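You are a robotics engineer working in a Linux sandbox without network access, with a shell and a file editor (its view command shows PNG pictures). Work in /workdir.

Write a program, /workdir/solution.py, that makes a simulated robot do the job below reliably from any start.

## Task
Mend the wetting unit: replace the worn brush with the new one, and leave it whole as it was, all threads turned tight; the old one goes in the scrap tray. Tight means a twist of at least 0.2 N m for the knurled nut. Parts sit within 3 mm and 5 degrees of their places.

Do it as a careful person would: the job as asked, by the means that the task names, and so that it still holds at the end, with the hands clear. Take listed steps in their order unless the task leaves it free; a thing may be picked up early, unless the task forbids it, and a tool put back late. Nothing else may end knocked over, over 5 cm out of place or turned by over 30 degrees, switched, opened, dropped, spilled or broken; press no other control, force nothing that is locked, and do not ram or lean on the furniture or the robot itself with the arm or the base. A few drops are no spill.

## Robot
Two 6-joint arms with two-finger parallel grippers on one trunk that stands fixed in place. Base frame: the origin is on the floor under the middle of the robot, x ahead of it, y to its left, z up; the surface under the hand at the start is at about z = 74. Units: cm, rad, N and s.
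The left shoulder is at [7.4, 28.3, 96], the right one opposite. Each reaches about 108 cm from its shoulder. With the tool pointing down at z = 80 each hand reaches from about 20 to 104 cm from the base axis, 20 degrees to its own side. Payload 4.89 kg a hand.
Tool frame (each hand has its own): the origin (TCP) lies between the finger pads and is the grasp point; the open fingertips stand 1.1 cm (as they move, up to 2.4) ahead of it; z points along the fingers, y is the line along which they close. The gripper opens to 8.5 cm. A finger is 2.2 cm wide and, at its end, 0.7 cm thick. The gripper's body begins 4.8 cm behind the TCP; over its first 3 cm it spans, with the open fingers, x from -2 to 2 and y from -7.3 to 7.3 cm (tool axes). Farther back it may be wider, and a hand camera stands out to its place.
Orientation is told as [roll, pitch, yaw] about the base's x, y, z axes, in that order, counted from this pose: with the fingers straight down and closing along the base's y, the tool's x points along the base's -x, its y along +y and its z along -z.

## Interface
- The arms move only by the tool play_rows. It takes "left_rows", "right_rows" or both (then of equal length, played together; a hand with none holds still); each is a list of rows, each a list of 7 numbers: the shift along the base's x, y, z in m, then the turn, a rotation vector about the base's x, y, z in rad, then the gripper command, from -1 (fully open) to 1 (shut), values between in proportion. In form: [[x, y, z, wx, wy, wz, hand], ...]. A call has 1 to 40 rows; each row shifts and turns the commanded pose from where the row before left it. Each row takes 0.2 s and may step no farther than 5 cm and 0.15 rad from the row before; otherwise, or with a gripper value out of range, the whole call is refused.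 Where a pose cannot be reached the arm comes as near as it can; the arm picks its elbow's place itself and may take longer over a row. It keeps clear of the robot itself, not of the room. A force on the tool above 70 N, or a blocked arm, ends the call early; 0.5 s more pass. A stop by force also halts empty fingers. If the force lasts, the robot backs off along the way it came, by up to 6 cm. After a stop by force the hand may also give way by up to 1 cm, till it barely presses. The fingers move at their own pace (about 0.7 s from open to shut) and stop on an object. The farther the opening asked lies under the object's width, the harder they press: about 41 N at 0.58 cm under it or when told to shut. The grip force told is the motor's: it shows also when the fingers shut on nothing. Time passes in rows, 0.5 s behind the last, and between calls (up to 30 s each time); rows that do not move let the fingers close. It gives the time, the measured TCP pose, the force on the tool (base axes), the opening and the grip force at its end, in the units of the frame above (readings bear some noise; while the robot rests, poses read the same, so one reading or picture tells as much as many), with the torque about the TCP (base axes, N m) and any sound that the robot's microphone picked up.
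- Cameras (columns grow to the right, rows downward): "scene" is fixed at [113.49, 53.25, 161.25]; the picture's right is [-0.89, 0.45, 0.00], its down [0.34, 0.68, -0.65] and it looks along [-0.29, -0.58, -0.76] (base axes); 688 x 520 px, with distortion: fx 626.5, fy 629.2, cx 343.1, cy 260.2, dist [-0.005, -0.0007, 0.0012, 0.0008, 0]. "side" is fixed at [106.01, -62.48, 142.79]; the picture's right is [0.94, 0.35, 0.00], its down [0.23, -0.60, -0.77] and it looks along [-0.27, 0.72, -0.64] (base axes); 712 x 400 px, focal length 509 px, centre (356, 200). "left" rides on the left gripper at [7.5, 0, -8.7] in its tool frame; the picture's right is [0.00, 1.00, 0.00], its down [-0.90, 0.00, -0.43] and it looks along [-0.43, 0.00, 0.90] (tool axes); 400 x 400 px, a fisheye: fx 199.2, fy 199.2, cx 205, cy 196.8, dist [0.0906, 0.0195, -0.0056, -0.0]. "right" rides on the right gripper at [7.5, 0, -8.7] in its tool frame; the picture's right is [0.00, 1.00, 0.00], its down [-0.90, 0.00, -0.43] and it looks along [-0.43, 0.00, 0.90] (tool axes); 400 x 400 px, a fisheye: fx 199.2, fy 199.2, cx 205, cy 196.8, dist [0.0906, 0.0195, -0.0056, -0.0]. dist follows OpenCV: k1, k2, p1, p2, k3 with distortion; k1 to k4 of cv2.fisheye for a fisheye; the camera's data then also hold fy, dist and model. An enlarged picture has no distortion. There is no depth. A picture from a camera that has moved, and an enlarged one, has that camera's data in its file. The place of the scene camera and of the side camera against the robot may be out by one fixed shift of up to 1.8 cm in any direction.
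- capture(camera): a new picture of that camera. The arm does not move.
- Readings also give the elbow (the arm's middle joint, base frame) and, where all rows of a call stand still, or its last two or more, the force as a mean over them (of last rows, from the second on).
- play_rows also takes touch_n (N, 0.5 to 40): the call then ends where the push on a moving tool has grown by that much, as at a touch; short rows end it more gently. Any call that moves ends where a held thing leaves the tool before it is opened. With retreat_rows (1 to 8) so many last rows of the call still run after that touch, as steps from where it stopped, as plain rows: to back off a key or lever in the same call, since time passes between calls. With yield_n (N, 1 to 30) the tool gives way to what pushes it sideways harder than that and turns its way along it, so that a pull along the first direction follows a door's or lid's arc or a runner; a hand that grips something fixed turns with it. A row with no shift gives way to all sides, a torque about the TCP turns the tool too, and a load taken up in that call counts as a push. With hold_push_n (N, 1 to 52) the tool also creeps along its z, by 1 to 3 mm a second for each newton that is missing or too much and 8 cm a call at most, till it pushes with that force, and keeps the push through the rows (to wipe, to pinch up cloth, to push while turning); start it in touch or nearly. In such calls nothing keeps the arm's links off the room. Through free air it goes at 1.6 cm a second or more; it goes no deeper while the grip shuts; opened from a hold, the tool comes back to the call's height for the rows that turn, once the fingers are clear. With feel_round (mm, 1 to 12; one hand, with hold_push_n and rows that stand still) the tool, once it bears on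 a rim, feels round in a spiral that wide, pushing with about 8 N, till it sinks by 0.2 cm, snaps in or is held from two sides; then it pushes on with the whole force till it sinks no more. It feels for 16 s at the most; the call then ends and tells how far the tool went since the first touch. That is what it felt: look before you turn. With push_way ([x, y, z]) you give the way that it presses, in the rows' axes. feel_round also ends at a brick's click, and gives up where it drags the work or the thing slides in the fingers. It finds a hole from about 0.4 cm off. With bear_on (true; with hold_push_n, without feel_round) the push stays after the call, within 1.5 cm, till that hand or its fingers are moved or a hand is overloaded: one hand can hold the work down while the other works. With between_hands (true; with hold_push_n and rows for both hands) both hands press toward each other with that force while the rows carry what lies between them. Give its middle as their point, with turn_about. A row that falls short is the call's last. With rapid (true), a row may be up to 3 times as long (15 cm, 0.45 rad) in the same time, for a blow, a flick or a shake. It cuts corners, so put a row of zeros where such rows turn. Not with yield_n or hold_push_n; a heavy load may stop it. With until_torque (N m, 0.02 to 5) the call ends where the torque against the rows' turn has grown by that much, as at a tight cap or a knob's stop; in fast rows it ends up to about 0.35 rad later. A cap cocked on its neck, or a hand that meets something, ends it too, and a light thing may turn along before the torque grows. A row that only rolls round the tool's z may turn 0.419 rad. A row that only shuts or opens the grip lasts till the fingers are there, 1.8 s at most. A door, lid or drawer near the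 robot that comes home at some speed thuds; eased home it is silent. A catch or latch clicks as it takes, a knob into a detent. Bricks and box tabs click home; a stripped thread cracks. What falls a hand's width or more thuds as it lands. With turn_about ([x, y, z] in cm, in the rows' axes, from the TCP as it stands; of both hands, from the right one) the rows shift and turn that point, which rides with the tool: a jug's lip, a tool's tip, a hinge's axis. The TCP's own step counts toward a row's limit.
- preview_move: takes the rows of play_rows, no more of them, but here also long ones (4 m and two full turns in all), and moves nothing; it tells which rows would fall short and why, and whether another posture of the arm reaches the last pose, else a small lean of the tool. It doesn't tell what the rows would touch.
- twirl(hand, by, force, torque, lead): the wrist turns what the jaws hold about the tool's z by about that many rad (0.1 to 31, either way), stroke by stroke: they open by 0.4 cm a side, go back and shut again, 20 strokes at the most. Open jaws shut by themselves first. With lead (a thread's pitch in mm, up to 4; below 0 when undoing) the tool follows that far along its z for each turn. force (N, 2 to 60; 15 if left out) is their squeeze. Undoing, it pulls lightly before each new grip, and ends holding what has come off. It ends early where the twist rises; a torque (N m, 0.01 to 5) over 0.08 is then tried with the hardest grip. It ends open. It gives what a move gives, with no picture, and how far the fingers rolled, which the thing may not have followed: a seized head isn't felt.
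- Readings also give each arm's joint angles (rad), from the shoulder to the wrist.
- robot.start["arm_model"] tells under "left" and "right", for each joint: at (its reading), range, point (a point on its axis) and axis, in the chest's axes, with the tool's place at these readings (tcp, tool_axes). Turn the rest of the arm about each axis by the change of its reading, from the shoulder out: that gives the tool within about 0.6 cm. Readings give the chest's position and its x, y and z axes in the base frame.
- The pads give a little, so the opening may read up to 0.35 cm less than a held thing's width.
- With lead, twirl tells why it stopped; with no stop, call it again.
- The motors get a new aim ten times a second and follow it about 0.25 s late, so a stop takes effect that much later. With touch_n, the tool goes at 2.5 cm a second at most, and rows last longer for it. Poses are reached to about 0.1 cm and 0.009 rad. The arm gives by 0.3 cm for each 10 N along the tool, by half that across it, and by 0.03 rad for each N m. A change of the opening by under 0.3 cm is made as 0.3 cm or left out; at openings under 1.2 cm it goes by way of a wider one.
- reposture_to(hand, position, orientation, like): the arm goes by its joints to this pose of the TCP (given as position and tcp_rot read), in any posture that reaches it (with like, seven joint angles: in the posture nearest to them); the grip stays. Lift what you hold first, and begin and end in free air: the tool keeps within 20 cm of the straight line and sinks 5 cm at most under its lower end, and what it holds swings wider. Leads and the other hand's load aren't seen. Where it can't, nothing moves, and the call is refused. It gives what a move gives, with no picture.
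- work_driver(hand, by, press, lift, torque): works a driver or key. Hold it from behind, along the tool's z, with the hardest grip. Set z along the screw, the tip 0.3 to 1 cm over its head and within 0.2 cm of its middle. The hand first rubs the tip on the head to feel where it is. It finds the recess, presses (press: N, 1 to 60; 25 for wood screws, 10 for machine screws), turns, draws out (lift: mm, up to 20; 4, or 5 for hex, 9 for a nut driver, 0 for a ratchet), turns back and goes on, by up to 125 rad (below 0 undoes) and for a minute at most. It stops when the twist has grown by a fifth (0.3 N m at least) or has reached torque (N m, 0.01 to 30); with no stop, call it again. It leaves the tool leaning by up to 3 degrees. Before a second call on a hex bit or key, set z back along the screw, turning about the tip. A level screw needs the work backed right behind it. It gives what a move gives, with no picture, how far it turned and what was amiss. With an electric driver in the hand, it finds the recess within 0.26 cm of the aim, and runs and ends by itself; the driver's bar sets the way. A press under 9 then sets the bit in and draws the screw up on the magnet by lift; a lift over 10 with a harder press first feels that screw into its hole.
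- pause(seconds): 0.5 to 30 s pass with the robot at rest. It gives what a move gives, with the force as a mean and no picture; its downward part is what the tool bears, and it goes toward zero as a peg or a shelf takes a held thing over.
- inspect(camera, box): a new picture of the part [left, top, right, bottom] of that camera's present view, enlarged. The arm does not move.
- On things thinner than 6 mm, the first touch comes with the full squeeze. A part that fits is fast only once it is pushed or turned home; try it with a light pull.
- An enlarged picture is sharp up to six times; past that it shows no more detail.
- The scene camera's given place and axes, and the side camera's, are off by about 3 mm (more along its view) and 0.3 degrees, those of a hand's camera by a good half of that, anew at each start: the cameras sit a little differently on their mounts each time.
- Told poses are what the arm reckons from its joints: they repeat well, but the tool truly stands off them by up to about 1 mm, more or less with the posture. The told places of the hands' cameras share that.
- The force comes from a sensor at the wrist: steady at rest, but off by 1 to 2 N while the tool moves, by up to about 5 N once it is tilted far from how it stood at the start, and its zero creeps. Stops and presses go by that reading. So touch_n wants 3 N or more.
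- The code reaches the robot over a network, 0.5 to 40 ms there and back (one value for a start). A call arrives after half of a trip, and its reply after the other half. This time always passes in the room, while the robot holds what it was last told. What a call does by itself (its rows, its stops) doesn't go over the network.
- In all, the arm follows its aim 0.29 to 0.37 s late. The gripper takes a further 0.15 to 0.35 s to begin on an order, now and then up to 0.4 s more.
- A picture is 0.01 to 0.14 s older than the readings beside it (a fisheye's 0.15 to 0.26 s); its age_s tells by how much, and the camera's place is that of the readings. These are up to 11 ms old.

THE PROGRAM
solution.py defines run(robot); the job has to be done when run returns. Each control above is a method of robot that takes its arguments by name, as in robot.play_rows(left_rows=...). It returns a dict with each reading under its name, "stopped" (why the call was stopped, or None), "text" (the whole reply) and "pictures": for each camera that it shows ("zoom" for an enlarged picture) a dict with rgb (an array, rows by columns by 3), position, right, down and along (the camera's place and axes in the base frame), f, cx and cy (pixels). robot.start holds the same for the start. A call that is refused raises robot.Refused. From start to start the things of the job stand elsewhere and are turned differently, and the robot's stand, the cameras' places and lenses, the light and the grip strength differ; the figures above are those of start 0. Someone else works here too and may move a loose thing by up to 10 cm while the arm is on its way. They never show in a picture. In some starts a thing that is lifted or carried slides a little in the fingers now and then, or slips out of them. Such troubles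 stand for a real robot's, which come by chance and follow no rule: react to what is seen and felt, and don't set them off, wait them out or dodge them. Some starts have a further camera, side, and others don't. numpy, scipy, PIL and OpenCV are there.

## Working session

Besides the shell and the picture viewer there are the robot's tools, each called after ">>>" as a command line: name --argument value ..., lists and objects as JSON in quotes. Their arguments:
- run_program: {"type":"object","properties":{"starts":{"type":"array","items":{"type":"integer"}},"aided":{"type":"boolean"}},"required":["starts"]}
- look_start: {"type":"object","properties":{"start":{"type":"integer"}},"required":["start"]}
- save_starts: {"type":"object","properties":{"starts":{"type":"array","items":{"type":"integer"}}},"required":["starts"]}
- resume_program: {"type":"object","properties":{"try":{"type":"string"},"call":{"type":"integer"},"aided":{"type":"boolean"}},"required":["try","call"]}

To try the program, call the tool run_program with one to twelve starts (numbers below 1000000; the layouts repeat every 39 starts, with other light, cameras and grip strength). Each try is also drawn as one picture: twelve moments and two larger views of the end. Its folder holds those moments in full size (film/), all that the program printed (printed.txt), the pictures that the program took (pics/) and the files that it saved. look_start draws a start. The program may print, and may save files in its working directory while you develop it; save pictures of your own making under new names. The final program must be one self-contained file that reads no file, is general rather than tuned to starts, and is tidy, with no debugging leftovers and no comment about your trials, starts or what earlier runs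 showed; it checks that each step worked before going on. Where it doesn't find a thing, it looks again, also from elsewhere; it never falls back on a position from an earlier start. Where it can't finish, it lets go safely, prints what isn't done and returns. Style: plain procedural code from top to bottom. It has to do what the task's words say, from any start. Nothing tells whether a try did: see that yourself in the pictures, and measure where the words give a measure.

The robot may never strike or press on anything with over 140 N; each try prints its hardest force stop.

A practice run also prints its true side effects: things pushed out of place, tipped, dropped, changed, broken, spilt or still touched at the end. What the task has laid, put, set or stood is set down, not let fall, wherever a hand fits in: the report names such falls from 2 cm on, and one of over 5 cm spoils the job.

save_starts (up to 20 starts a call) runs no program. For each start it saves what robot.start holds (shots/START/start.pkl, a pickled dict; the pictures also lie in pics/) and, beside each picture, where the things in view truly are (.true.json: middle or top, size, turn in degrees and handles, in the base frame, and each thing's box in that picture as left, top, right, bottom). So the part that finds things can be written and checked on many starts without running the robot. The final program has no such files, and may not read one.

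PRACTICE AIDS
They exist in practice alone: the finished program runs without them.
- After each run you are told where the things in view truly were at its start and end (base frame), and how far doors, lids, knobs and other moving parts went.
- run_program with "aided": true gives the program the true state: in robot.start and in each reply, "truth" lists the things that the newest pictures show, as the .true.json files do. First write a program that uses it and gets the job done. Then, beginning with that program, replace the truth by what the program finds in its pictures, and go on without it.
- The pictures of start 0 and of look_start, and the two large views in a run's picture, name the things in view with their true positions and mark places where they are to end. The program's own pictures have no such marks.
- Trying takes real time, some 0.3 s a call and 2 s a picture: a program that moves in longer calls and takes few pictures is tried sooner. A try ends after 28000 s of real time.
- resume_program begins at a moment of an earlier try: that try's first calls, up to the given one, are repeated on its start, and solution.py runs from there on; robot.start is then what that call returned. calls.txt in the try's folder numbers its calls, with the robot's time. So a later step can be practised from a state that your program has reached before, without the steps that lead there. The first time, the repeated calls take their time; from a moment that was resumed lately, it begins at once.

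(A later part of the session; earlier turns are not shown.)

```bash
cd /workdir && cat dev/p1_shapes.py dev/p2_vision.py
```

```text
"""Mend the wetting unit: nuts off, plate off, change the brush, plate on, nuts tight.

Lengths are in cm. A pose is a 4 x 4 matrix. A part's x runs along its length and its z is
up when it stands as it should; its origin is the middle of the body that gets gripped.
"""
import contextlib
import itertools

import cv2
import numpy as np
from scipy.spatial import cKDTree
from scipy.spatial.transform import Rotation

# ---------------------------------------------------------------------------- sizes

STUD = 5.8                     # from the unit's middle to each stud
STUD_TOP = 5.4                 # heights are above the table
PLATE_TOP = 4.0
SEAT_FLOOR = 1.2
TRAY_FLOOR = 0.4
PITCH = 0.1
THREAD = 0.62                  # how far a nut travels from loose to tight
TWIST = 0.36                   # N m that the nuts are turned to
TWIST_ENOUGH = 0.26

KIND = {'nut 1': 'nut', 'nut 2': 'nut', 'plate': 'plate', 'worn brush': 'brush',
        'new brush': 'brush', 'tray': 'tray', 'leaflet': 'leaflet', 'unit': 'unit'}
NUTS = ('nut 1', 'nut 2')
END = {'nut 1': -1, 'nut 2': 1}
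FOOT = {'nut': 1.15, 'plate': 0.5, 'brush': 0.9, 'tray': 1.5}
RADIUS = {'nut': 1.7, 'plate': 7.6, 'brush': 4.6, 'tray': 8.2}
SLACK = {'nut': 0.02, 'plate': 0.03, 'brush': 0.03, 'tray': 0.08}
# Each thing's colour, and the least area of it that counts as a sighting.
COLOUR = {'nut 1': ('gold', 1.0), 'nut 2': ('gold', 1.0), 'plate': ('pale', 25.0), 'tray': ('red', 15.0),
          'worn brush': ('brown', 8.0), 'new brush': ('green', 3.0)}

SIDE = {'right': -1, 'left': 1}
OTHER = {'right': 'left', 'left': 'right'}
WIDE = 8.5                     # the gripper's full opening
STRETCH = 81.0                 # the most that upper arm and forearm span
WRIST = 24.2                   # from the wrist's middle to the TCP
STAND_OFF = 4.5                # how far behind a grip the hand stops to look
DOWN = np.diag([-1.0, 1.0, -1.0, 1.0])
BINS = 16
RANDOM = np.random.default_rng(0)

link = {}       # the robot and its newest readings
cameras = {}    # each camera's lens, white and measured offset
hands = {}      # each hand's commanded pose, opening and load
places = {}     # the pose of each thing as last seen
seats = {}      # where each part sits in the whole unit
fitters = {}    # the hand that has measured each seat and works at it
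threads = {}    # for each nut on its thread, whether it is tight
lost = set()    # parts that are no longer where they were last seen
fallen = set()  # parts that slipped and have not been set down properly since


class Trouble(Exception):
    """A step didn't work as it should."""


# ---------------------------------------------------------------------------- poses

def shift(x=0.0, y=0.0, z=0.0):
    pose = np.eye(4)
    pose[:3, 3] = x, y, z
    return pose


def turn(x=0.0, y=0.0, z=0.0):
    pose = np.eye(4)
    pose[:3, :3] = cv2.Rodrigues(np.array([x, y, z], float))[0]
    return pose


def level(x, y, z, yaw):
    return shift(x, y, z) @ turn(z=yaw)


def carried(pose, points):
    return np.asarray(points, float) @ pose[:3, :3].T + pose[:3, 3]


def yaw_of(pose):
    return np.arctan2(pose[1, 0], pose[0, 0])


def tilt_of(pose):
    return np.arccos(np.clip(pose[2, 2], -1, 1))


def apart(a, b):
    return np.linalg.norm(a[:3, 3] - b[:3, 3])


def turn_between(a, b):
    return Rotation.from_matrix(b[:3, :3] @ a[:3, :3].T).as_rotvec()


def wrapped(angle, period=2 * np.pi):
    return (angle + period / 2) % period - period / 2


def lowest(boxes, poses):
    """The height of a solid's lowest corner at a pose, or at each of several."""
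    up = poses[..., 2, :3]
    return poses[..., 2, 3] + (up @ boxes[:, :3].T - np.abs(up) @ boxes[:, 3:].T).min(-1)


def table_z():
    return places['unit'][2, 3] if 'unit' in places else 74.0


# ---------------------------------------------------------------------------- how things look
# A mark is a point, a tangent with the face on its left, that face's normal, and the normal
# of the face next to it. It shows when the first face looks at the camera and the other doesn't.

UP, NONE = np.array([0.0, 0.0, 1.0]), np.zeros(3)


def line_marks(corners, face, other=NONE, step=0.35):
    marks = []
    for a, b in zip(np.array(corners[:-1], float), np.array(corners[1:], float)):
        count = max(1, round(np.linalg.norm(b - a) / step))
        marks += [[a + (b - a) * (i + 0.5) / count, b - a, face, other] for i in range(count)]
    return marks


def ring_marks(radius, z, count, x=0.0, way=1, face=90, other=None):
    """A round edge. The normals of its faces are given by how many degrees they rise."""
    def normal(a, rise):
        return NONE if rise is None else (turn(z=a) @ turn(y=-np.radians(rise)))[:3, 0]

    return [[(x, 0, z) + radius * normal(a, 0), way * normal(a + np.pi / 2, 0), normal(a, face), normal(a, other)]
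            for a in (np.arange(count) + 0.25) * 2 * np.pi / count]


def cut_rectangle(x, y, cut):
    return [(x, cut - y), (x, y - cut), (x - cut, y), (cut - x, y), (-x, y - cut), (-x, cut - y),
            (cut - x, -y), (x - cut, -y)]


def prism_marks(outline, low, high, step):
    """The silhouette of an upright prism with a counter-clockwise outline."""
    outline = np.array(outline, float)
    edges = np.roll(outline, -1, 0) - outline
    normals = np.column_stack([edges[:, 1], -edges[:, 0], 0 * edges[:, 0]])
    marks = []
    for i, (a, b) in enumerate(zip(outline, outline + edges)):
        for ends, face, other in (([(*a, high), (*b, high)], UP, normals[i]),
                                  ([(*a, low), (*b, low)], normals[i], -UP),
                                  ([(*a, high), (*a, low)], normals[i], normals[i - 1])):
            marks += line_marks(ends, face, other, step) + line_marks(ends[::-1], other, face, step)
    return marks


def nut_looks(x=0.0):
    knurl = [(x + 1.36 * np.cos(a), 1.36 * np.sin(a)) for a in np.arange(16) * np.pi / 8]
    collar = ring_marks(0.73, -1.12, 24, x, 1, -45, -90) + ring_marks(0.73, -1.12, 24, x, -1, -90, -45)
    rings = [(1.2, 0.55, 48, 90), (0.412, 0.55, 24, 90), (1.2, 0.55, 36, 55, 90), (1.2, -0.55, 36, -65, -90),
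             (1.2, -0.55, 36, -90), (0.705, -1.13, 24, -90), (0.412, -1.13, 12, -90)]
    return [('gold', 0.4, prism_marks(knurl, -0.5, 0.45, 0.5) + collar),
            ('crease', 0.6, [mark for ring in rings for mark in ring_marks(*ring[:3], x, 1, *ring[3:])])]


def plate_looks():
    rim = [(*corner, 0.5) for corner in cut_rectangle(7.2, 2.4, 0.4)]
    slot = [(3.38 * x, 0.97 * y, 0.5) for x, y in ((1, 1), (1, -1), (-1, -1), (-1, 1), (1, 1))]
    holes = ring_marks(0.38, 0.5, 12, x=STUD, way=-1) + ring_marks(0.38, 0.5, 12, x=-STUD, way=-1)
    return [('light', 0.5, line_marks(rim + rim[:1], UP, step=0.6)),
            ('light', 0.3, line_marks(slot, UP, step=0.5)), ('light', 0.2, holes)]


def brush_looks(colour):
    tufts = [[(x, 0, z), UP, NONE, NONE] for x in np.linspace(-2.5, 2.5, 5) for z in (2.2, 3.4)]
    return [(colour, 0.8, prism_marks(cut_rectangle(3.86, 1.46, 0.05), -0.86, 0.86, 0.4)),
            ('bristles', 0.2, tufts)]


def fingertip_looks():
    """The outline of the open fingers' pads, in the tool's frame."""
    edges = np.array([[(1.1, 4.93, 0.0), (1.1, 4.93, 0.7)], [(1.1, 4.9, 0.88), (1.1, 4.4, 0.88)],
                      [(0.6, 4.27, 1.22), (-0.6, 4.27, 1.22)], [(-1.09, 4.27, 0.6), (-1.09, 4.27, -1.5)]])
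    both = [*edges[:, ::-1], *edges * [1, -1, 1]]
    return [('light', 1.0, [mark for edge in both for mark in line_marks(edge, NONE, step=0.08)])]


LOOKS = {'nut 1': nut_looks(), 'nut 2': nut_looks(), 'plate': plate_looks(),
         'both nuts': [(a[0], a[1], a[2] + b[2]) for a, b in zip(nut_looks(-STUD), nut_looks(STUD))],
         'new brush': brush_looks('green'), 'worn brush': brush_looks('brown'),
         'tray': [('red', 1.0, prism_marks(cut_rectangle(6.47, 4.97, 0.5), -1.1, 1.45, 1.0))],
         'fingertips': fingertip_looks()}
LOOKS = {name: [(channel, weight, np.array(marks, np.float32)) for channel, weight, marks in looks]
         for name, looks in LOOKS.items()}

# The leaflet's sheet leans back; its frame has x to the reader's right and y up the page.
SHEET = shift(0, -1.7, 13.4) @ turn(x=np.radians(59))
SHEET_HALF = (21.0, 14.85)
# Its dark print: middle, half size and darkness of each patch.
PRINT = [(-10.1, 13.0, 9.6, 1.1, 0.45), (-13.4, 5.0, 5.5, 3.0, 0.7), (-0.2, 2.5, 6.0, 3.1, 0.35),
         (-0.2, 4.5, 2.5, 2.0, 0.35), (13.1, 3.7, 5.8, 3.6, 0.3), (-13.1, -10.4, 5.6, 2.8, 0.18),
         (0.0, -7.8, 5.6, 3.2, 0.55), (13.6, -9.2, 5.4, 3.3, 0.42), (12.9, -2.0, 6.2, 0.9, 0.3)]


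# ---------------------------------------------------------------------------- reading pictures

def axes_of(picture):
    return np.array([picture['right'], picture['down'], picture['along']], float)


def fisheye_radius(picture, angle):
    return angle * np.polyval([*picture['dist'][::-1], 1.0], angle ** 2)


def project(picture, points):
    local = (np.asarray(points, float) - picture['position']) @ axes_of(picture).T
    x, y, z = np.moveaxis(local, -1, 0)
    if picture.get('model') == 'fisheye':
        radius = np.hypot(x, y) + 1e-9
        scale = fisheye_radius(picture, np.minimum(np.arctan2(radius, z), 1.5)) / radius
    else:
        scale = 1 / np.maximum(z, 0.1)
    return np.stack([picture['cx'] + picture['f'] * x * scale,
                     picture['cy'] + picture.get('fy', picture['f']) * y * scale], -1)


def on_plane(picture, pixel, z):
    """Where the ray through a pixel meets the level plane at height z."""
    x = (pixel[0] - picture['cx']) / picture['f']
    y = (pixel[1] - picture['cy']) / picture.get('fy', picture['f'])
    ahead = 1.0
    if picture.get('model') == 'fisheye':
        angles = np.linspace(0, 1.5, 200)
        radius = np.hypot(x, y) + 1e-9
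        ahead = radius / np.tan(np.interp(radius, fisheye_radius(picture, angles), angles))
    ray = np.array([x, y, ahead]) @ axes_of(picture)
    return picture['position'] + ray * (z - picture['position'][2]) / min(ray[2], -0.01)


def balanced(picture, blur):
    """The picture's colours with the table as white."""
    return cv2.GaussianBlur(picture['rgb'].astype(np.float32), (0, 0), blur) / np.float32(picture['white'])


def colour_mask(picture, colour):
    red, green, blue = cv2.split(balanced(picture, 0.9))
    if colour == 'pale':
        return (green > 1.15) & (blue > 0.85 * red) & (blue < 1.04 * red)
    if colour == 'green':
        return green > 1.17 * red + 0.018
    if colour == 'red':
        return (red > 1.9 * green + 0.03) & (blue > 0.55 * green)
    warm = (green > 0.55 * red) & (green < 1.05 * red) & (blue < 0.8 * red - 0.015)
    gold = warm & (blue < np.maximum(0.48 * red - 0.05, red - 0.48))
    if colour == 'gold':
        return gold
    if colour == 'brown':
        return warm & ~gold & (red < 0.9)
    grey = np.log(balanced(picture, 0.6)[..., 0] + 0.1)
    rough = np.abs(grey - cv2.medianBlur(grey, 5))
    return warm & (cv2.GaussianBlur(rough, (0, 0), 3) > 0.02)


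def distance_maps(picture, channel):
    """For each direction, how far each pixel lies from an edge of the channel that faces that way."""
    if channel in picture:
        return picture[channel]
    if channel == 'bristles':
        layers = [cv2.medianBlur(colour_mask(picture, channel).astype(np.uint8), 7) > 0]
    else:
        if channel in ('light', 'crease'):
            image = balanced(picture, 1.0)[..., :2].mean(2)
        else:
            image = cv2.medianBlur(colour_mask(picture, channel).astype(np.uint8), 5).astype(np.float32)
            image = cv2.GaussianBlur(image, (0, 0), 1.5)
        du, dv = (cv2.Sobel(image, cv2.CV_32F, *way) * 1000 for way in ((1, 0), (0, 1)))
        edges = cv2.Canny(du.astype(np.int16), dv.astype(np.int16), 70, 140, L2gradient=True) > 0
        period = np.pi if channel == 'crease' else 2 * np.pi
        facing = np.arctan2(dv, du)
        layers = [edges & (np.abs(wrapped(facing - k * 2 * np.pi / BINS, period)) < 0.5) for k in range(BINS)]
    picture[channel] = np.vstack([np.minimum(cv2.distanceTransform((~layer).astype(np.uint8), cv2.DIST_L2, 5), 999)
                                  for layer in layers])
    return picture[channel]


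def match(name, pictures, poses, slack, stride=1):
    """How well the thing's marks lie on the pictures' edges at each pose, from 0 to 1."""
    if len(poses) > 2000:
        return np.concatenate([match(name, pictures, poses[i:i + 2000], slack, stride)
                               for i in range(0, len(poses), 2000)])
    total = 0.0
    for channel, weight, marks in LOOKS[name]:
        points, tangents, faces, others = np.moveaxis(marks[::stride], 1, 0)
        hits = counts = 0.0
        for picture in pictures:
            height, width = picture['rgb'].shape[:2]
            rotation = np.float32(axes_of(picture) @ poses[:, :3, :3])
            origin = np.float32((poses[:, :3, 3] - picture['position']) @ axes_of(picture).T)
            eye = -np.einsum('nij,ni->nj', rotation, origin)
            shows = (eye @ faces.T >= (points * faces).sum(1)) & (eye @ others.T <= (points * others).sum(1))
            x, y, z = np.moveaxis(rotation @ points.T + origin[..., None], 1, 0)
            tx, ty, tz = np.moveaxis(rotation @ tangents.T, 1, 0)
            scale = np.float32(picture['f']) / np.maximum(z, 1)
            u, v = np.float32(picture['cx'] - 0.5) + x * scale, np.float32(picture['cy'] - 0.5) + y * scale
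            inside = (u > 0) & (u < width - 1) & (v > 0) & (v < height - 1)
            maps = distance_maps(picture, channel)
            layer = np.rint(np.arctan2(x * tz - tx * z, ty * z - y * tz) * np.float32(BINS / 2 / np.pi))
            v += layer % (len(maps) // height) * height
            off = cv2.remap(maps, u, v, cv2.INTER_LINEAR) / (scale * slack)
            hits = hits + ((shows & inside) / (1 + off * off)).sum(1)
            counts = counts + shows.sum(1) * picture.get('share', 1.0)
        total = total + weight * hits / np.maximum(counts, 0.1 * len(points) * len(pictures))
    return total


def nudged(poses, steps, axes=np.eye(3)):
    """Poses shifted and turned about their own origins by steps that are given in these axes."""
    out = np.broadcast_to(poses, (len(steps), 4, 4)).copy()
    out[:, :3, 3] += steps[:, :3] @ axes.T
    out[:, :3, :3] = Rotation.from_rotvec(steps[:, 3:] @ axes.T).as_matrix() @ out[:, :3, :3]
    return out


def refine(name, pictures, pose, spread, axes=np.eye(3), slack=0.04):
    """The best pose near the given one, and its match; spread says how far off each freedom may be."""
    mean, cover = np.zeros(6), np.diag(np.square(spread) + 1e-12)
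    for i in range(26):
        count = 1000 if i < 2 else 200
        steps = mean + RANDOM.standard_normal((count, 6)) @ np.linalg.cholesky(cover + 1e-14 * np.eye(6)).T
        steps = np.clip(steps, -3 * np.array(spread), 3 * np.array(spread))
        scores = match(name, pictures, nudged(pose, steps, axes), max(slack, 0.6 * max(spread[:3]) * 0.8 ** i))
        best = steps[np.argsort(-scores)[:20]] - mean
        mean, cover = mean + best.mean(0), 0.35 * cover + 0.65 * best.T @ best / len(best)
    pose = nudged(pose, mean[None], axes)
    return pose[0], match(name, pictures, pose, 2 * slack)[0]


def best_pose(name, pictures, spot, tumbled):
    """The thing's likeliest pose near a spot and its match: standing on the table, or lying anyhow."""
    kind = KIND[name]
    reach = 2.0 + 0.3 * RADIUS[kind]
    steps = RANDOM.uniform(-1, 1, (60000 if tumbled else 12000, 6)) * [reach, reach, 0, 0, 0, np.pi]
    poses = nudged(shift(*spot[:2], table_z() + FOOT[kind]), steps)
    if tumbled:
        leans = RANDOM.standard_normal((len(poses), 6)) * [0, 0, 0, 1, 1, 0]
        poses = nudged(poses, leans * RANDOM.choice([0.1, 0.4 if kind == 'plate' else 1.2], (len(poses), 1)))
        if kind == 'nut':
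            poses[::2] = poses[::2] @ turn(x=np.pi)
        poses[:, 2, 3] += table_z() - lowest(SOLID[kind], poses) + 6 * RANDOM.uniform(0, 1, len(poses)) ** 2
    freedom = np.array([1, 1, tumbled, tumbled, tumbled, 1]) / np.repeat([1, 0.7 * RADIUS[kind]], 3)
    scores = match(name, pictures, poses, 0.6, 3)
    poses = poses[np.argsort(-scores)[:300]]
    for size, kept in zip(np.geomspace(0.5, 0.06, 16), np.geomspace(300, 8, 16).astype(int)):
        steps = RANDOM.standard_normal((len(poses), 4500 // len(poses), 6)) * freedom * size * 0.7
        steps[:, 0] = 0
        tries = nudged(np.repeat(poses, steps.shape[1], 0), steps.reshape(-1, 6))
        tries[:, 2, 3] += np.maximum(table_z() - 0.05 - lowest(SOLID[kind], tries), 0)
        scores = match(name, pictures, tries, size, 2).reshape(len(poses), -1)
        poses = tries.reshape(len(poses), -1, 4, 4)[np.arange(len(poses)), scores.argmax(1)]
        poses = poses[np.argsort(-scores.max(1))[:kept]]
    fits = [refine(name, pictures, pose @ turn(x=flip), 0.12 * freedom)
            for pose in poses[:2] for flip in {0, np.pi * tumbled}]
    fits = [(pose, score - 0.4 * max(table_z() - 0.15 - lowest(SOLID[kind], pose), 0)) for pose, score in fits]
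    return max(fits, key=lambda fit: fit[1])


def strays(picture, name, height, unknown=()):
    """The patches of a thing's colour that no known thing explains, as (place, area)."""
    colour, least = COLOUR[name]
    mask = cv2.medianBlur(colour_mask(picture, colour).astype(np.uint8), 3)
    for known in places.keys() - lost - {*unknown}:
        if KIND[known] in ('leaflet', KIND[name]):
            outline = cv2.convexHull(np.int32(project(picture, carried(places[known], CLOUD[KIND[known]]))))
            cv2.drawContours(mask, [outline], 0, 0, cv2.FILLED)
            cv2.drawContours(mask, [outline], 0, 0, 7)
    mask = cv2.morphologyEx(mask, cv2.MORPH_CLOSE, np.ones((5, 5), np.uint8))
    _, _, stats, middles = cv2.connectedComponentsWithStats(mask)
    found = []
    for pixels, middle in zip(stats[1:, cv2.CC_STAT_AREA], middles[1:]):
        place = on_plane(picture, middle + 0.5, table_z() + height)
        area = pixels * (np.linalg.norm(place - picture['position']) / picture['f']) ** 2
        if 25 < place[0] < 125 and abs(place[1]) < 75 and area > least:
            found.append((place, area))
    return sorted(found, key=lambda patch: -patch[1])


def nut_pair(picture):
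    """The unit's rough pose from its two nuts, or None."""
    nuts = [patch for patch in strays(picture, 'nut 1', PLATE_TOP + FOOT['nut'], NUTS) if 2.2 < patch[1] < 13]
    pairs = [(abs(np.linalg.norm(a - b) - 2 * STUD) + 0.15 * (abs(size_a - 6) + abs(size_b - 6)), a, b)
             for (a, size_a), (b, size_b) in itertools.combinations(nuts, 2)]
    misfit, a, b = min(pairs, key=lambda pair: pair[0], default=(np.inf, None, None))
    if misfit > 1.8:
        return None
    return level(*(a + b)[:2] / 2, table_z(), np.arctan2(*(b - a)[1::-1]) % np.pi)


def print_match(picture, stands):
    """How like the leaflet's print the picture is for each stand (x, y, yaw), from -1 to 1."""
    a, b = (grid.ravel() for grid in np.mgrid[-20:21:2.0, -13:14:2.0])
    paper = -sum(dark * np.exp(-0.7 * (((a - x) / w) ** 2 + ((b - y) / h) ** 2) ** 2) for x, y, w, h, dark in PRINT)
    paper = (paper - paper.mean()) / paper.std()
    x, y, z = carried(SHEET, np.column_stack([a, b, 0 * a])).T
    cos, sin = np.cos(stands[:, 2:]), np.sin(stands[:, 2:])
    points = np.stack([stands[:, :1] + cos * x - sin * y, stands[:, 1:2] + sin * x + cos * y,
                       table_z() + z + 0 * cos], -1)
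    if 'soft' not in picture:
        picture['soft'] = balanced(picture, picture['f'] / 125).mean(2)
    seen = cv2.remap(picture['soft'], np.float32(project(picture, points)), None, cv2.INTER_LINEAR, borderValue=0.6)
    return seen @ paper / len(paper) / (seen.std(1) + 0.01)


def find_leaflet(picture):
    """How well the leaflet's print shows where it shows best, and the leaflet's pose there."""
    found = []
    for yaw in np.arange(0, 2 * np.pi, 0.17):
        stands = np.array([(x, y, yaw) for x in np.arange(24, 110, 2.5) for y in np.arange(-56, 57, 2.5)])
        scores = print_match(picture, stands)
        found.append((scores.max(), stands[scores.argmax()]))
    score, stand = max(found, key=lambda one: one[0])
    for size in (1.0, 0.5, 0.2):
        stands = stand + RANDOM.uniform(-size, size, (500, 3)) * [2.5, 2.5, 0.2]
        scores = print_match(picture, stands)
        score, stand = scores.max(), stands[scores.argmax()]
    return score, level(*stand[:2], table_z(), stand[2])
```

```bash
cd /workdir && cat dev/p3_room.py dev/p4_find.py
```

```text
# ---------------------------------------------------------------------------- room to move
# A solid is a list of boxes, each a middle and a half size.

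def mirrored(*boxes):
    return np.unique([np.multiply(box, (x, y, 1, 1, 1, 1)) + 0.0
                      for box in boxes for x in (1, -1) for y in (1, -1)], axis=0)


def filled(boxes, step):
    grids = [np.meshgrid(*(np.linspace(m - h, m + h, int(2 * h / step) + 2) for m, h in zip(box[:3], box[3:])))
             for box in boxes]
    return np.vstack([np.reshape(grid, (3, -1)).T for grid in grids])


SOLID = {'nut': mirrored((0, 0, 0, 1.3, 0.45, 0.55), (0, 0, 0, 0.45, 1.3, 0.55), (0, 0, 0, 0.97, 0.97, 0.55),
                         (0, 0, -0.85, 0.55, 0.55, 0.3)),
         'plate': mirrored((0, 0, 0, 7.2, 2.4, 0.5)),
         'brush': mirrored((0, 0, 0, 3.9, 1.5, 0.9), (0, 0, 2.35, 3.0, 0.7, 1.45)),
         'tray': mirrored((0, 0, -1.3, 6.5, 5.0, 0.2), (0, 4.85, 0, 6.5, 0.15, 1.5), (6.35, 0, 0, 0.15, 5.0, 1.5)),
         'unit': mirrored((0, 0, 0.2, 8.5, 5.1, 0.15), (0, 4.95, 1.35, 8.5, 0.15, 1.0),     # trough
                          (8.35, 0, 1.35, 0.15, 5.1, 1.0),
                          (5.8, 0, 1.7, 1.2, 1.4, 1.3), (5.8, 0, 4.2, 0.3, 0.3, 1.2),       # posts and studs
                          (0, 0, 0.8, 4.3, 1.15, 0.4), (3.3, 1.77, 1.2, 1.05, 0.19, 0.7),   # the brush's seat
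                          (4.16, 0, 1.2, 0.19, 1.95, 0.7),
                          (9.55, 0, 0.35, 1.05, 1.05, 0.35), (6.0, 6.1, 1.5, 0.4, 1.0, 0.4))}
CLOUD = {kind: filled(boxes, 0.7) for kind, boxes in SOLID.items()}
CLOUD['leaflet'] = np.vstack([carried(SHEET, filled([(0, 0, 0, 22.2, 16.0, 1.2)], 1.5)),
                              filled([(0, 0, 0.3, 22.0, 10.6, 0.3)], 1.5)])


def tip_ahead(opening):
    """How far the fingertips stand ahead of the TCP."""
    return np.sqrt(5.75 ** 2 - (opening / 2 - 0.55) ** 2) - 3.3


def hand_solid(opening):
    """The space that the hand takes at this opening and while it shuts by another cm."""
    half, tip = opening / 2, tip_ahead(opening - 1.0)
    gripper = mirrored((0, half + 0.125, tip - 0.25, 1.1, 0.625, 0.25), (0, half + 0.475, tip - 2.1, 1.1, 0.975, 1.6),
                       (0, half + 1.55, tip - 5.4, 2.0, 2.05, 1.7), (0, 0, -6.2, 2.0, 7.3, 1.8),
                       (0, 0, -14.0, 4.0, 6.5, 6.5))
    return np.vstack([gripper, (7.75, 0, -10.5, 3.75, 2.6, 3.5)])


def home(hand):
    return shift(55, 42 * SIDE[hand], 112) @ DOWN


def arm_shape(hand, poses):
    """For each pose of the tool: the arm's corners from hand to shoulder, its spare reach and its wrist's roll."""
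    base = hands[hand]['base']
    wrist = poses[:, :3, 3] - WRIST * poses[:, :3, 2]
    x, y, _ = (wrist - base).T
    azimuth = np.arctan2(y, x) + SIDE[hand] * np.arcsin(13.4 / np.maximum(np.hypot(x, y), 13.4))
    across = np.column_stack([-np.sin(azimuth), np.cos(azimuth), 0 * azimuth])
    ahead = np.cross(poses[:, :3, 2], across)
    ahead /= np.linalg.norm(ahead, axis=1, keepdims=True) + 1e-9
    outward = 13.4 * SIDE[hand] * across
    span = wrist - 10 * ahead + outward - base
    stretch = np.linalg.norm(span, axis=1, keepdims=True)
    along = (stretch ** 2 + 42.5 ** 2 - 39.2 ** 2) / (2 * stretch)
    elbow = base + (span * along + np.cross(span, across) * np.sqrt(np.maximum(42.5 ** 2 - along ** 2, 0))) / stretch
    corners = [wrist + 5 * poses[:, :3, 2], wrist, wrist - 10 * ahead, base + span, elbow, elbow - outward,
               base - outward]
    roll = np.arctan2(-(poses[:, :3, 1] * ahead).sum(1), -(poses[:, :3, 0] * ahead).sum(1))
    joints = np.min([2.88 - np.abs(roll), -0.42 - poses[:, 2, 2], ahead[:, 2] + 0.85], axis=0)
    return np.stack(corners, 1), np.min([STRETCH - stretch[:, 0], stretch[:, 0] - 32, 20 * joints], axis=0), roll


def strain(hand, poses):
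    """How awkward it is to work at each pose: 0 at ease, infinite out of reach."""
    spare = np.minimum(arm_shape(hand, poses)[1], arm_shape(hand, shift(z=6) @ poses)[1])
    return np.where(spare > 0, 0.16 * np.maximum(7 - spare, 0) ** 2, np.inf)


def nearest_hand(pose):
    return min(hands, key=lambda hand: np.linalg.norm(pose[:2, 3] - hands[hand]['base'][:2]))


def loads():
    return {state['load'] for state in hands.values()}


def loaded_hand():
    return next((hand for hand in hands if hands[hand]['load']), None)


def surroundings(*but):
    """The points of all things that stand in known places."""
    names = places.keys() - lost - {*but} - loads()
    return cKDTree(np.vstack([NONE, *(carried(places[name], CLOUD[KIND[name]]) for name in sorted(names))]))


def gap(boxes, pose, around):
    """How far a solid at this pose stays from the table and the things around, up to 3 cm."""
    points = (around.data - pose[:3, 3]) @ pose[:3, :3]
    points = points[(np.abs(points) < (np.abs(boxes[:, :3]) + boxes[:, 3:]).max(0) + 3).all(1)].T
    beyond = (np.abs(points - boxes[:, :3, None]) - boxes[:, 3:, None]).max(1)
    return min(lowest(boxes, pose) - table_z(), beyond.min(initial=3.0))


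def room(hand, pose, opening, around, loaded=True):
    """How far arm, hand and load stay from everything else, and from the end of reach, with the tool at this pose."""
    (corners,), (reach,), _ = arm_shape(hand, pose[None])
    links = np.linspace(corners[:-1], corners[1:], 14)
    spare = np.minimum(around.query(links, distance_upper_bound=9)[0], links[..., 2] - table_z())
    spare = np.minimum(spare, np.linalg.norm(links - home(OTHER[hand])[:3, 3] - 10 * UP, axis=2) - 11)
    gaps = [2 * reach + 2, (spare - [4.2, 4.5, 4.5, 4.0, 5.5, 5.0]).min(), gap(hand_solid(opening), pose, around)]
    if loaded and hands[hand]['load']:
        gaps.append(gap(SOLID[KIND[hands[hand]['load']]], pose @ hands[hand]['hold'], around))
    return min(gaps)


def pose_numbers(hand, pose):
    """Place, lean and yaw of the tool, the yaw counted within the wrist's range."""
    axis = np.cross(-UP, pose[:3, 2])
    lean = axis / (np.linalg.norm(axis) + 1e-12) * (np.pi - tilt_of(pose))
    about = np.arctan2(*(pose[:3, 3] - hands[hand]['base'])[1::-1]) + arm_shape(hand, pose[None])[2][0]
    return np.array([*pose[:3, 3], *lean[:2], about + wrapped(yaw_of(turn(*-lean) @ pose @ DOWN) - about)])


def through(stops, step):
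    """The tool's poses on straight lines between stops, with a rest at each."""
    poses = []
    for a, b in zip(stops, stops[1:]):
        way = b - a
        count = int(np.ceil(max(np.linalg.norm(way[:3]) / step, (np.hypot(*way[3:5]) + abs(way[5])) / 0.14)))
        for x, y, z, lean_x, lean_y, yaw in np.linspace(a, b, count + 1)[1:]:
            poses.append(shift(x, y, z) @ turn(lean_x, lean_y) @ turn(z=yaw) @ DOWN)
        poses += poses[-1:] * min(count, 1)
    return poses


def route(hand, goal, opening):
    """The stops of the lowest clear way to a pose, or None. Near its ends it may be as narrow as they are."""
    around = surroundings()
    ends = np.array([hands[hand]['aim'], goal])
    spare = [room(hand, end, opening, around) - 0.1 for end in ends]
    a, b = (pose_numbers(hand, end) for end in ends)
    up = np.eye(6)[2]
    rises = sorted(itertools.product((0, 1, 2.5, 5, 9, 15, 22, 30), repeat=2), key=sum)
    for wanted, x, y in ((1.5, 0, 0), (1.5, 8, 0), (1.5, -8, 0), (1.5, 15, 12), (1.5, 0, 15), (0.5, 0, 0), (0.5, -8, 6)):
        for rise_a, rise_b in rises:
            detour = [(a + b + up * (rise_a + rise_b)) / 2 + [x, y * SIDE[hand], 0, 0, 0, 0]] if x or y else []
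            stops = [a, a + up * rise_a, *detour, b + up * rise_b, b]
            poses = RANDOM.permutation([goal, *through(stops, 1.0)])
            needs = (spare + 0.2 * np.linalg.norm(poses[:, None, :2, 3] - ends[:, :2, 3], axis=2)).min(1)
            if all(room(hand, pose, opening, around) > min(need, wanted) for pose, need in zip(poses, needs)):
                return stops
    return None


# ---------------------------------------------------------------------------- moving

def tool(hand):
    """The measured pose of a hand's tool."""
    pose = shift(*link[hand + '_position'])
    pose[:3, :3] = Rotation.from_euler('xyz', link[hand + '_tcp_rot']).as_matrix()
    return pose @ DOWN


def play(hand, poses, opening=None, **limit):
    """Leads the tool through the poses. Tells whether the given limit on touch or torque stopped it."""
    state, stopped = hands[hand], None
    if opening is not None:
        state['opening'] = min(opening, WIDE)
    while poses and not stopped:
        rows = [[*(b - a)[:3, 3] / 100, *turn_between(a, b), 1 - 2 * state['opening'] / WIDE]
                for a, b in zip([state['aim'], *poses], poses[:40])]
        link.update(link['robot'].play_rows(**{hand + '_rows': np.round(rows, 8).tolist()}, **limit))
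        stopped = link['stopped']
        state['aim'], poses = tool(hand) if stopped else poses[:40][-1], poses[40:]
    name = state['load']
    if name:
        places[name] = tool(hand) @ state['hold']
        if abs(link[hand + '_grip_width'] - state['width']) > 0.3 or 'left the tool' in (stopped or ''):
            state['load'] = None
            lost.add(name)
            fallen.add(name)
            raise Trouble(f'the {name} slipped from the fingers')
    if stopped and 'asked' not in stopped:
        raise Trouble(stopped)
    return bool(stopped)


def slide(hand, goal, step=2.0):
    """Moves straight to a pose and comes to rest."""
    play(hand, through([pose_numbers(hand, pose) for pose in (hands[hand]['aim'], goal)], step) + [goal])


def feel(hand, start, way, step, force):
    """Moves from the start along a way till the tool meets this force. Tells whether it did."""
    length = np.linalg.norm(way)
    touched = play(hand, [shift(*way * part) @ start for part in np.linspace(0, 1, int(length / step) + 2)],
                   touch_n=force)
    if touched:
        hands[hand]['aim'] = shift(*way * ((tool(hand) - start)[:3, 3] @ way) / length ** 2) @ start
    return touched


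def grip(hand, opening):
    play(hand, [hands[hand]['aim']], opening)


def travel(hand, goal, opening=WIDE):
    """Goes to a pose in free air by a clear way, with the other arm out of the way."""
    if apart(hands[OTHER[hand]]['aim'], home(OTHER[hand])) > 1 and apart(goal, home(hand)) > 1:
        travel(OTHER[hand], home(OTHER[hand]))
    state = hands[hand]
    state['aim'] = tool(hand)
    opening = 0.0 if state['load'] else opening
    stops = route(hand, goal, max(opening, link[hand + '_grip_width']))
    if stops is None:
        raise Trouble(f'the {hand} hand finds no clear way')
    play(hand, through(stops, 2.0 if state['load'] else 4.0) + [goal], opening)


def trimmed(hand):
    """The present aim, set right by what the tool misses it by. Sideways the wrist does that: it steps finer."""
    aim = hands[hand]['aim']
    outward = (aim[:3, 3] - hands[hand]['base']) * [1, 1, 0]
    outward /= np.linalg.norm(outward)
    miss = (aim - tool(hand))[:3, 3]
    swing = turn(*miss @ np.cross(UP, outward) / WRIST * outward @ aim[:3, :3])
    return shift(*outward * (miss @ outward) + UP * miss) @ aim @ shift(z=-WRIST) @ swing @ shift(z=WRIST)


def rolled(start, angle, step=0.4):
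    """The poses of a roll about the tool's own axis, counter-clockwise as seen from above."""
    return [start @ turn(z=-part) for part in np.linspace(0, angle, int(abs(angle) / step) + 2)[1:]]


# ---------------------------------------------------------------------------- finding things

def mounted(picture, pose):
    """The place and axes of a picture's camera, carried by a pose."""
    return dict(zip(('right', 'down', 'along'), axes_of(picture) @ pose[:3, :3].T),
                position=carried(pose, picture['position']))


def corrected(camera, picture):
    """A picture with its camera's white and measured place."""
    lens = cameras[camera]
    return {**picture, **mounted(lens, tool(camera) if camera in hands else np.eye(4)), 'white': lens['white']}


def take(camera):
    return corrected(camera, link['robot'].capture(camera=camera)['pictures'][camera])


def zoom(camera, points, margin):
    """An enlarged picture of the points and a margin round them."""
    lens = corrected(camera, cameras[camera])
    size = np.array(lens['rgb'].shape[1::-1])
    pixels = project(lens, points[:, None] + margin * np.vstack([np.eye(3), -np.eye(3)]))
    pixels = np.clip(pixels.reshape(-1, 2), 0, size)
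    half = size * np.clip((np.ptp(pixels, axis=0) / size).max(), 1 / 6, 0.9) / 2
    middle = np.clip((pixels.min(0) + pixels.max(0)) / 2, half, size - half)
    box = [int(edge) for edge in (*(middle - half), *(middle + half))]
    return corrected(camera, link['robot'].inspect(camera=camera, box=box)['pictures']['zoom'])


def zoom_on_spot(camera, name, spot):
    radius = 1.15 * RADIUS[KIND[name]] + 2.0
    ring = [(radius * np.cos(a), radius * np.sin(a), z) for a in np.arange(12) * np.pi / 6 for z in (0, 5.5)]
    return zoom(camera, carried(shift(*spot[:2], table_z()), ring), 0)


def set_up_camera(camera):
    """Learns a camera's lens and white, and a hand camera's place on the tool from the open fingers."""
    lens = cameras[camera] = dict(link['robot'].capture(camera=camera)['pictures'][camera])
    u, v = project(lens, [(x, y, table_z()) for x in range(62, 100, 2) for y in range(-36, 37, 2)]).astype(int).T
    shown = (u >= 0) & (u < lens['rgb'].shape[1]) & (v >= 0) & (v < lens['rgb'].shape[0])
    colours = lens['rgb'][v[shown], u[shown]] if shown.any() else lens['rgb'].reshape(-1, 3)
    lens['white'] = np.median(colours[colours[:, 1] >= 0.6 * np.percentile(colours[:, 1], 75)], 0)
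    if camera in hands:
        pose = tool(camera)
        lens.update(mounted(lens, np.linalg.inv(pose)))
        views = [{**zoom(camera, carried(pose, [(0, y, 0.2)]), 2.3), 'share': 0.5} for y in (-4.6, 4.6)]
        seen, score = refine('fingertips', views, pose, [0.4, 0.4, 0.4, 0, 0, 0], slack=0.015)
        if score > 0.5:
            lens.update(mounted(lens, np.linalg.inv(seen) @ pose))


def stand_over(hand, spot, height, yaw=0.0, ahead=2.0):
    """Takes the hand as near as it safely gets to where its camera looks down on a spot."""
    around = surroundings()
    azimuth = np.arctan2(*(spot[:2] - hands[hand]['base'][:2])[::-1])
    ahead = 11 if hands[hand]['load'] else ahead
    best = level(*spot[:2], table_z() + height, azimuth + yaw) @ shift(x=ahead) @ DOWN
    for step in sorted(itertools.product(range(-39, 22, 3), range(-24, 25, 4), (0, 4, 9, 16)), key=np.linalg.norm):
        if room(hand, shift(*step) @ best, WIDE, around) > 2:
            return travel(hand, shift(*step) @ best)
    raise Trouble(f'the {hand} hand finds no place to look from')


def record(name, pose):
    """Notes where a thing was found, unless its twin is there. Of poses that look alike it keeps the nearest."""
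    kind = KIND[name]
    if any(KIND[other] == kind and apart(places[other], pose) < 1.2 for other in places.keys() - lost):
        return False
    if kind == 'nut':
        flat = abs(pose[2, 2]) > 0.997
        yaw = yaw_of(places['unit']) if flat else np.arctan2(pose[1, 2], pose[0, 2])
        pose = level(*pose[:3, 3], yaw) @ turn(y=np.pi * (pose[2, 2] < 0) if flat else tilt_of(pose))
    elif name in places and pose[:3, 0] @ places[name][:3, 0] < 0:
        pose = pose @ turn(z=np.pi)
    places[name] = pose
    lost.discard(name)
    return True


def likely_spots(name, pictures):
    """The two places where a lost thing most likely is, by its colour and by where it was last."""
    last = places.get(name, places['unit'])[:3, 3]
    spots = [(np.linalg.norm(spot - last) - 5 * min(area / COLOUR[name][1], 5), spot) for picture in pictures
             for spot, area in strays(picture, name, np.clip(last[2] - table_z(), 1.3, 2.5))]
    return [spot for _, spot in sorted(spots, key=lambda one: one[0])[:2]]


def spot_from_afar(name, camera, picture):
    """Looks for a thing that stands on the table without moving. Tells whether it is there."""
    for spot in likely_spots(name, [picture]):
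        pose, score = best_pose(name, [zoom_on_spot(camera, name, spot)], spot, False)
        if score > 0.5 and record(name, pose):
            return True
    return False


def spot_from_near(name, hand, spot):
    """Looks at a spot from three sides for a thing that may lie anyhow. Tells whether it is there."""
    views = []
    for yaw in (-1.9, 0.0, 1.9):
        stand_over(hand, spot, 10 + RADIUS[KIND[name]], yaw, -1.5 - RADIUS[KIND[name]] / 2)
        views.append(zoom_on_spot(hand, name, spot))
    pose, score = best_pose(name, views, spot, False)
    if name != 'tray':
        tumbled, better = best_pose(name, views, spot, True)
        propped = surroundings().query(carried(tumbled, CLOUD[KIND[name]]))[0].min() < 0.8
        if better > score + 0.05 and (tilt_of(tumbled) > 0.5 or propped):
            pose, score = tumbled, better
    return score > 0.35 and record(name, pose)


def find(name):
    """Searches for a thing: round its last place, with every camera from afar, then all over the table."""
    last = places.get(name, places['unit'])
    lookouts = [last, None, shift(x=8) @ last, shift(y=25) @ places['unit'], shift(y=-25) @ places['unit']]
    for lookout in lookouts:
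        if lookout is None:
            for hand in hands:
                if not hands[hand]['load']:
                    travel(hand, home(hand))
            pictures = [take(camera) for camera in cameras]
        else:
            hand = loaded_hand() or nearest_hand(lookout)
            stand_over(hand, lookout[:3, 3], 20)
            pictures = [take(hand)]
        for spot in likely_spots(name, pictures):
            if spot_from_near(name, loaded_hand() or nearest_hand(shift(*spot)), spot):
                return
    raise Trouble(f'the {name} is nowhere to be seen')


def locate(hand, name, least=0.45, rise=0.0):
    """Measures a thing that should be at its known place. Tells how far from that it is."""
    kind = KIND[name]
    picture = zoom(hand, carried(places[name], CLOUD[kind]), 1.0)
    spread = [0.4, 0.4, rise, 0, 0, 0 if kind == 'nut' else 0.04]
    pose, score = refine(name, [picture], places[name], spread, slack=SLACK[kind])
    if score < least:
        lost.add(name)
        raise Trouble(f'the {name} is not where it should be')
    off, places[name] = apart(pose, places[name]), pose
    return off


def look_in_hand(hand):
    """Measures how the load lies between the fingers: as it was gripped, slid, swung or far off centre."""
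    state, pose = hands[hand], tool(hand)
    name, kind = state['load'], KIND[state['load']]
    views = [zoom(hand, carried(places[name], CLOUD[kind]), 0.8)]
    best, score = None, 0.25
    for along, out, swing in ((0.15, 0, 0), (0.25, 0.35, 0), (0.25, 0.35, 0.08), (0.4 * RADIUS[kind], 0.4, 0.2)):
        seen, better = refine(name, views, places[name], [along, 0, out, 0, swing, 0], pose[:3, :3], SLACK[kind])
        if better > score + 0.06:
            best, score = seen, better
    if best is None:
        raise Trouble(f'the {name} does not show between the fingers')
    places[name], state['hold'] = best, np.linalg.inv(pose) @ best


def over_unit(points, margin=0.0):
    return (np.abs(carried(np.linalg.inv(places['unit']), points)[..., :2]) < np.add((8.5, 5.1), margin)).all(-1).any()


def on_unit(name):
    return over_unit(carried(places[name], CLOUD[KIND[name]]))


def keep_track():
    """Notices by their colours when things that stand on the table have been moved."""
    picture = take('scene')
    for name in ('tray', 'new brush', *NUTS):
        if name in lost or on_unit(name) or places[name][2, 3] > table_z() + FOOT[KIND[name]] + 0.3:
            continue
        if any(np.linalg.norm(spot - places[name][:3, 3]) < 11 + RADIUS[KIND[name]] and not over_unit(spot, 2.5)
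               for spot, _ in strays(picture, name, 1.3)):
            lost.add(name)
            if not spot_from_afar(name, 'scene', picture):
                find(name)


def look_all_round():
    """A picture from each camera. Notes where the leaflet stands if one of them shows it."""
    pictures = {camera: take(camera) for camera in cameras}
    score, leaflet = max((find_leaflet(picture) for picture in pictures.values()), key=lambda one: one[0])
    if score > 0.55:
        places['leaflet'] = leaflet
    return pictures


def look_for_unit():
    """The unit's rough pose, if need be as seen with a hand held over the table."""
    for hand in (None, *hands):
        if hand:
            travel(hand, shift(75, 15 * SIDE[hand], 110) @ turn(z=-1.5 * SIDE[hand]) @ DOWN)
        pairs = [pair for pair in map(nut_pair, look_all_round().values()) if pair is not None]
        if pairs:
            return min(pairs, key=lambda a: sum(min(apart(a, b), 5) for b in pairs) + RANDOM.uniform(0, link['doubt']))
    raise Trouble('the wetting unit is nowhere to be seen')


def assemble_at(unit):
    """Notes the unit's pose, with all its parts in their seats."""
    seats['plate'] = unit @ shift(z=PLATE_TOP - FOOT['plate'])
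    seats['worn brush'] = seats['new brush'] = unit @ shift(z=SEAT_FLOOR + FOOT['brush'])
    for name in NUTS:
        seats[name] = unit @ shift(END[name] * STUD, 0, PLATE_TOP + FOOT['nut'])
    places.update({name: seats[name] for name in (*NUTS, 'plate', 'worn brush')}, unit=unit)


def measure_unit(views, guess, spread, slack):
    """The unit's pose from the outlines of its nuts."""
    up = shift(z=PLATE_TOP + FOOT['nut'])
    pose, score = refine('both nuts', views, guess @ up, spread, slack=slack)
    if score < 0.4:
        raise Trouble('the nuts of the wetting unit do not show clearly')
    return pose @ np.linalg.inv(up)


def sight_unit(camera, rise):
    """The unit's pose as a camera sees it near its known place."""
    picture = zoom(camera, np.array([seats[name][:3, 3] for name in NUTS]), 5.0)
    guess = nut_pair(picture)
    if guess is None or apart(guess, places['unit']) > 5:
        raise Trouble('the wetting unit is not where it seemed to be')
    return measure_unit([picture], guess, [0.3, 0.3, rise, 0, 0, 0.02], 0.06)


def survey():
    """Measures the unit from close by, sets the fixed cameras right by it and finds the tray and the new brush."""
    places.clear()
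    assemble_at(look_for_unit())
    hand = nearest_hand(places['unit'])
    stand_over(hand, places['unit'][:3, 3], 19)
    assemble_at(sight_unit(hand, 0.5))
    seen = []
    for yaw in (0, np.pi):
        travel(hand, places['unit'] @ level(0, 0, 11.5, yaw) @ DOWN)
        views = [{**zoom(hand, carried(seats[name], CLOUD['nut']), 1.1), 'share': 0.5} for name in NUTS]
        seen.append(measure_unit(views, places['unit'], [0.2, 0.2, 0.2, 0, 0, 0.01], SLACK['nut']))
    assemble_at(level(*sum(seen)[:3, 3] / 2, yaw_of(sum(seen))))
    travel(hand, home(hand))
    for camera in sorted(cameras.keys() - hands.keys()):
        with contextlib.suppress(Trouble):
            error = (places['unit'] - sight_unit(camera, 0.0))[:3, 3]
            cameras[camera].update(mounted(cameras[camera], shift(*error)))
    fitters.update({name: nearest_hand(seat) if name in NUTS else hand for name, seat in seats.items()})
    threads.update({name: True for name in NUTS})
    lost.update(('tray', 'new brush'))
    for camera, picture in look_all_round().items():
        for name in sorted(lost):
            spot_from_afar(name, camera, picture)
```

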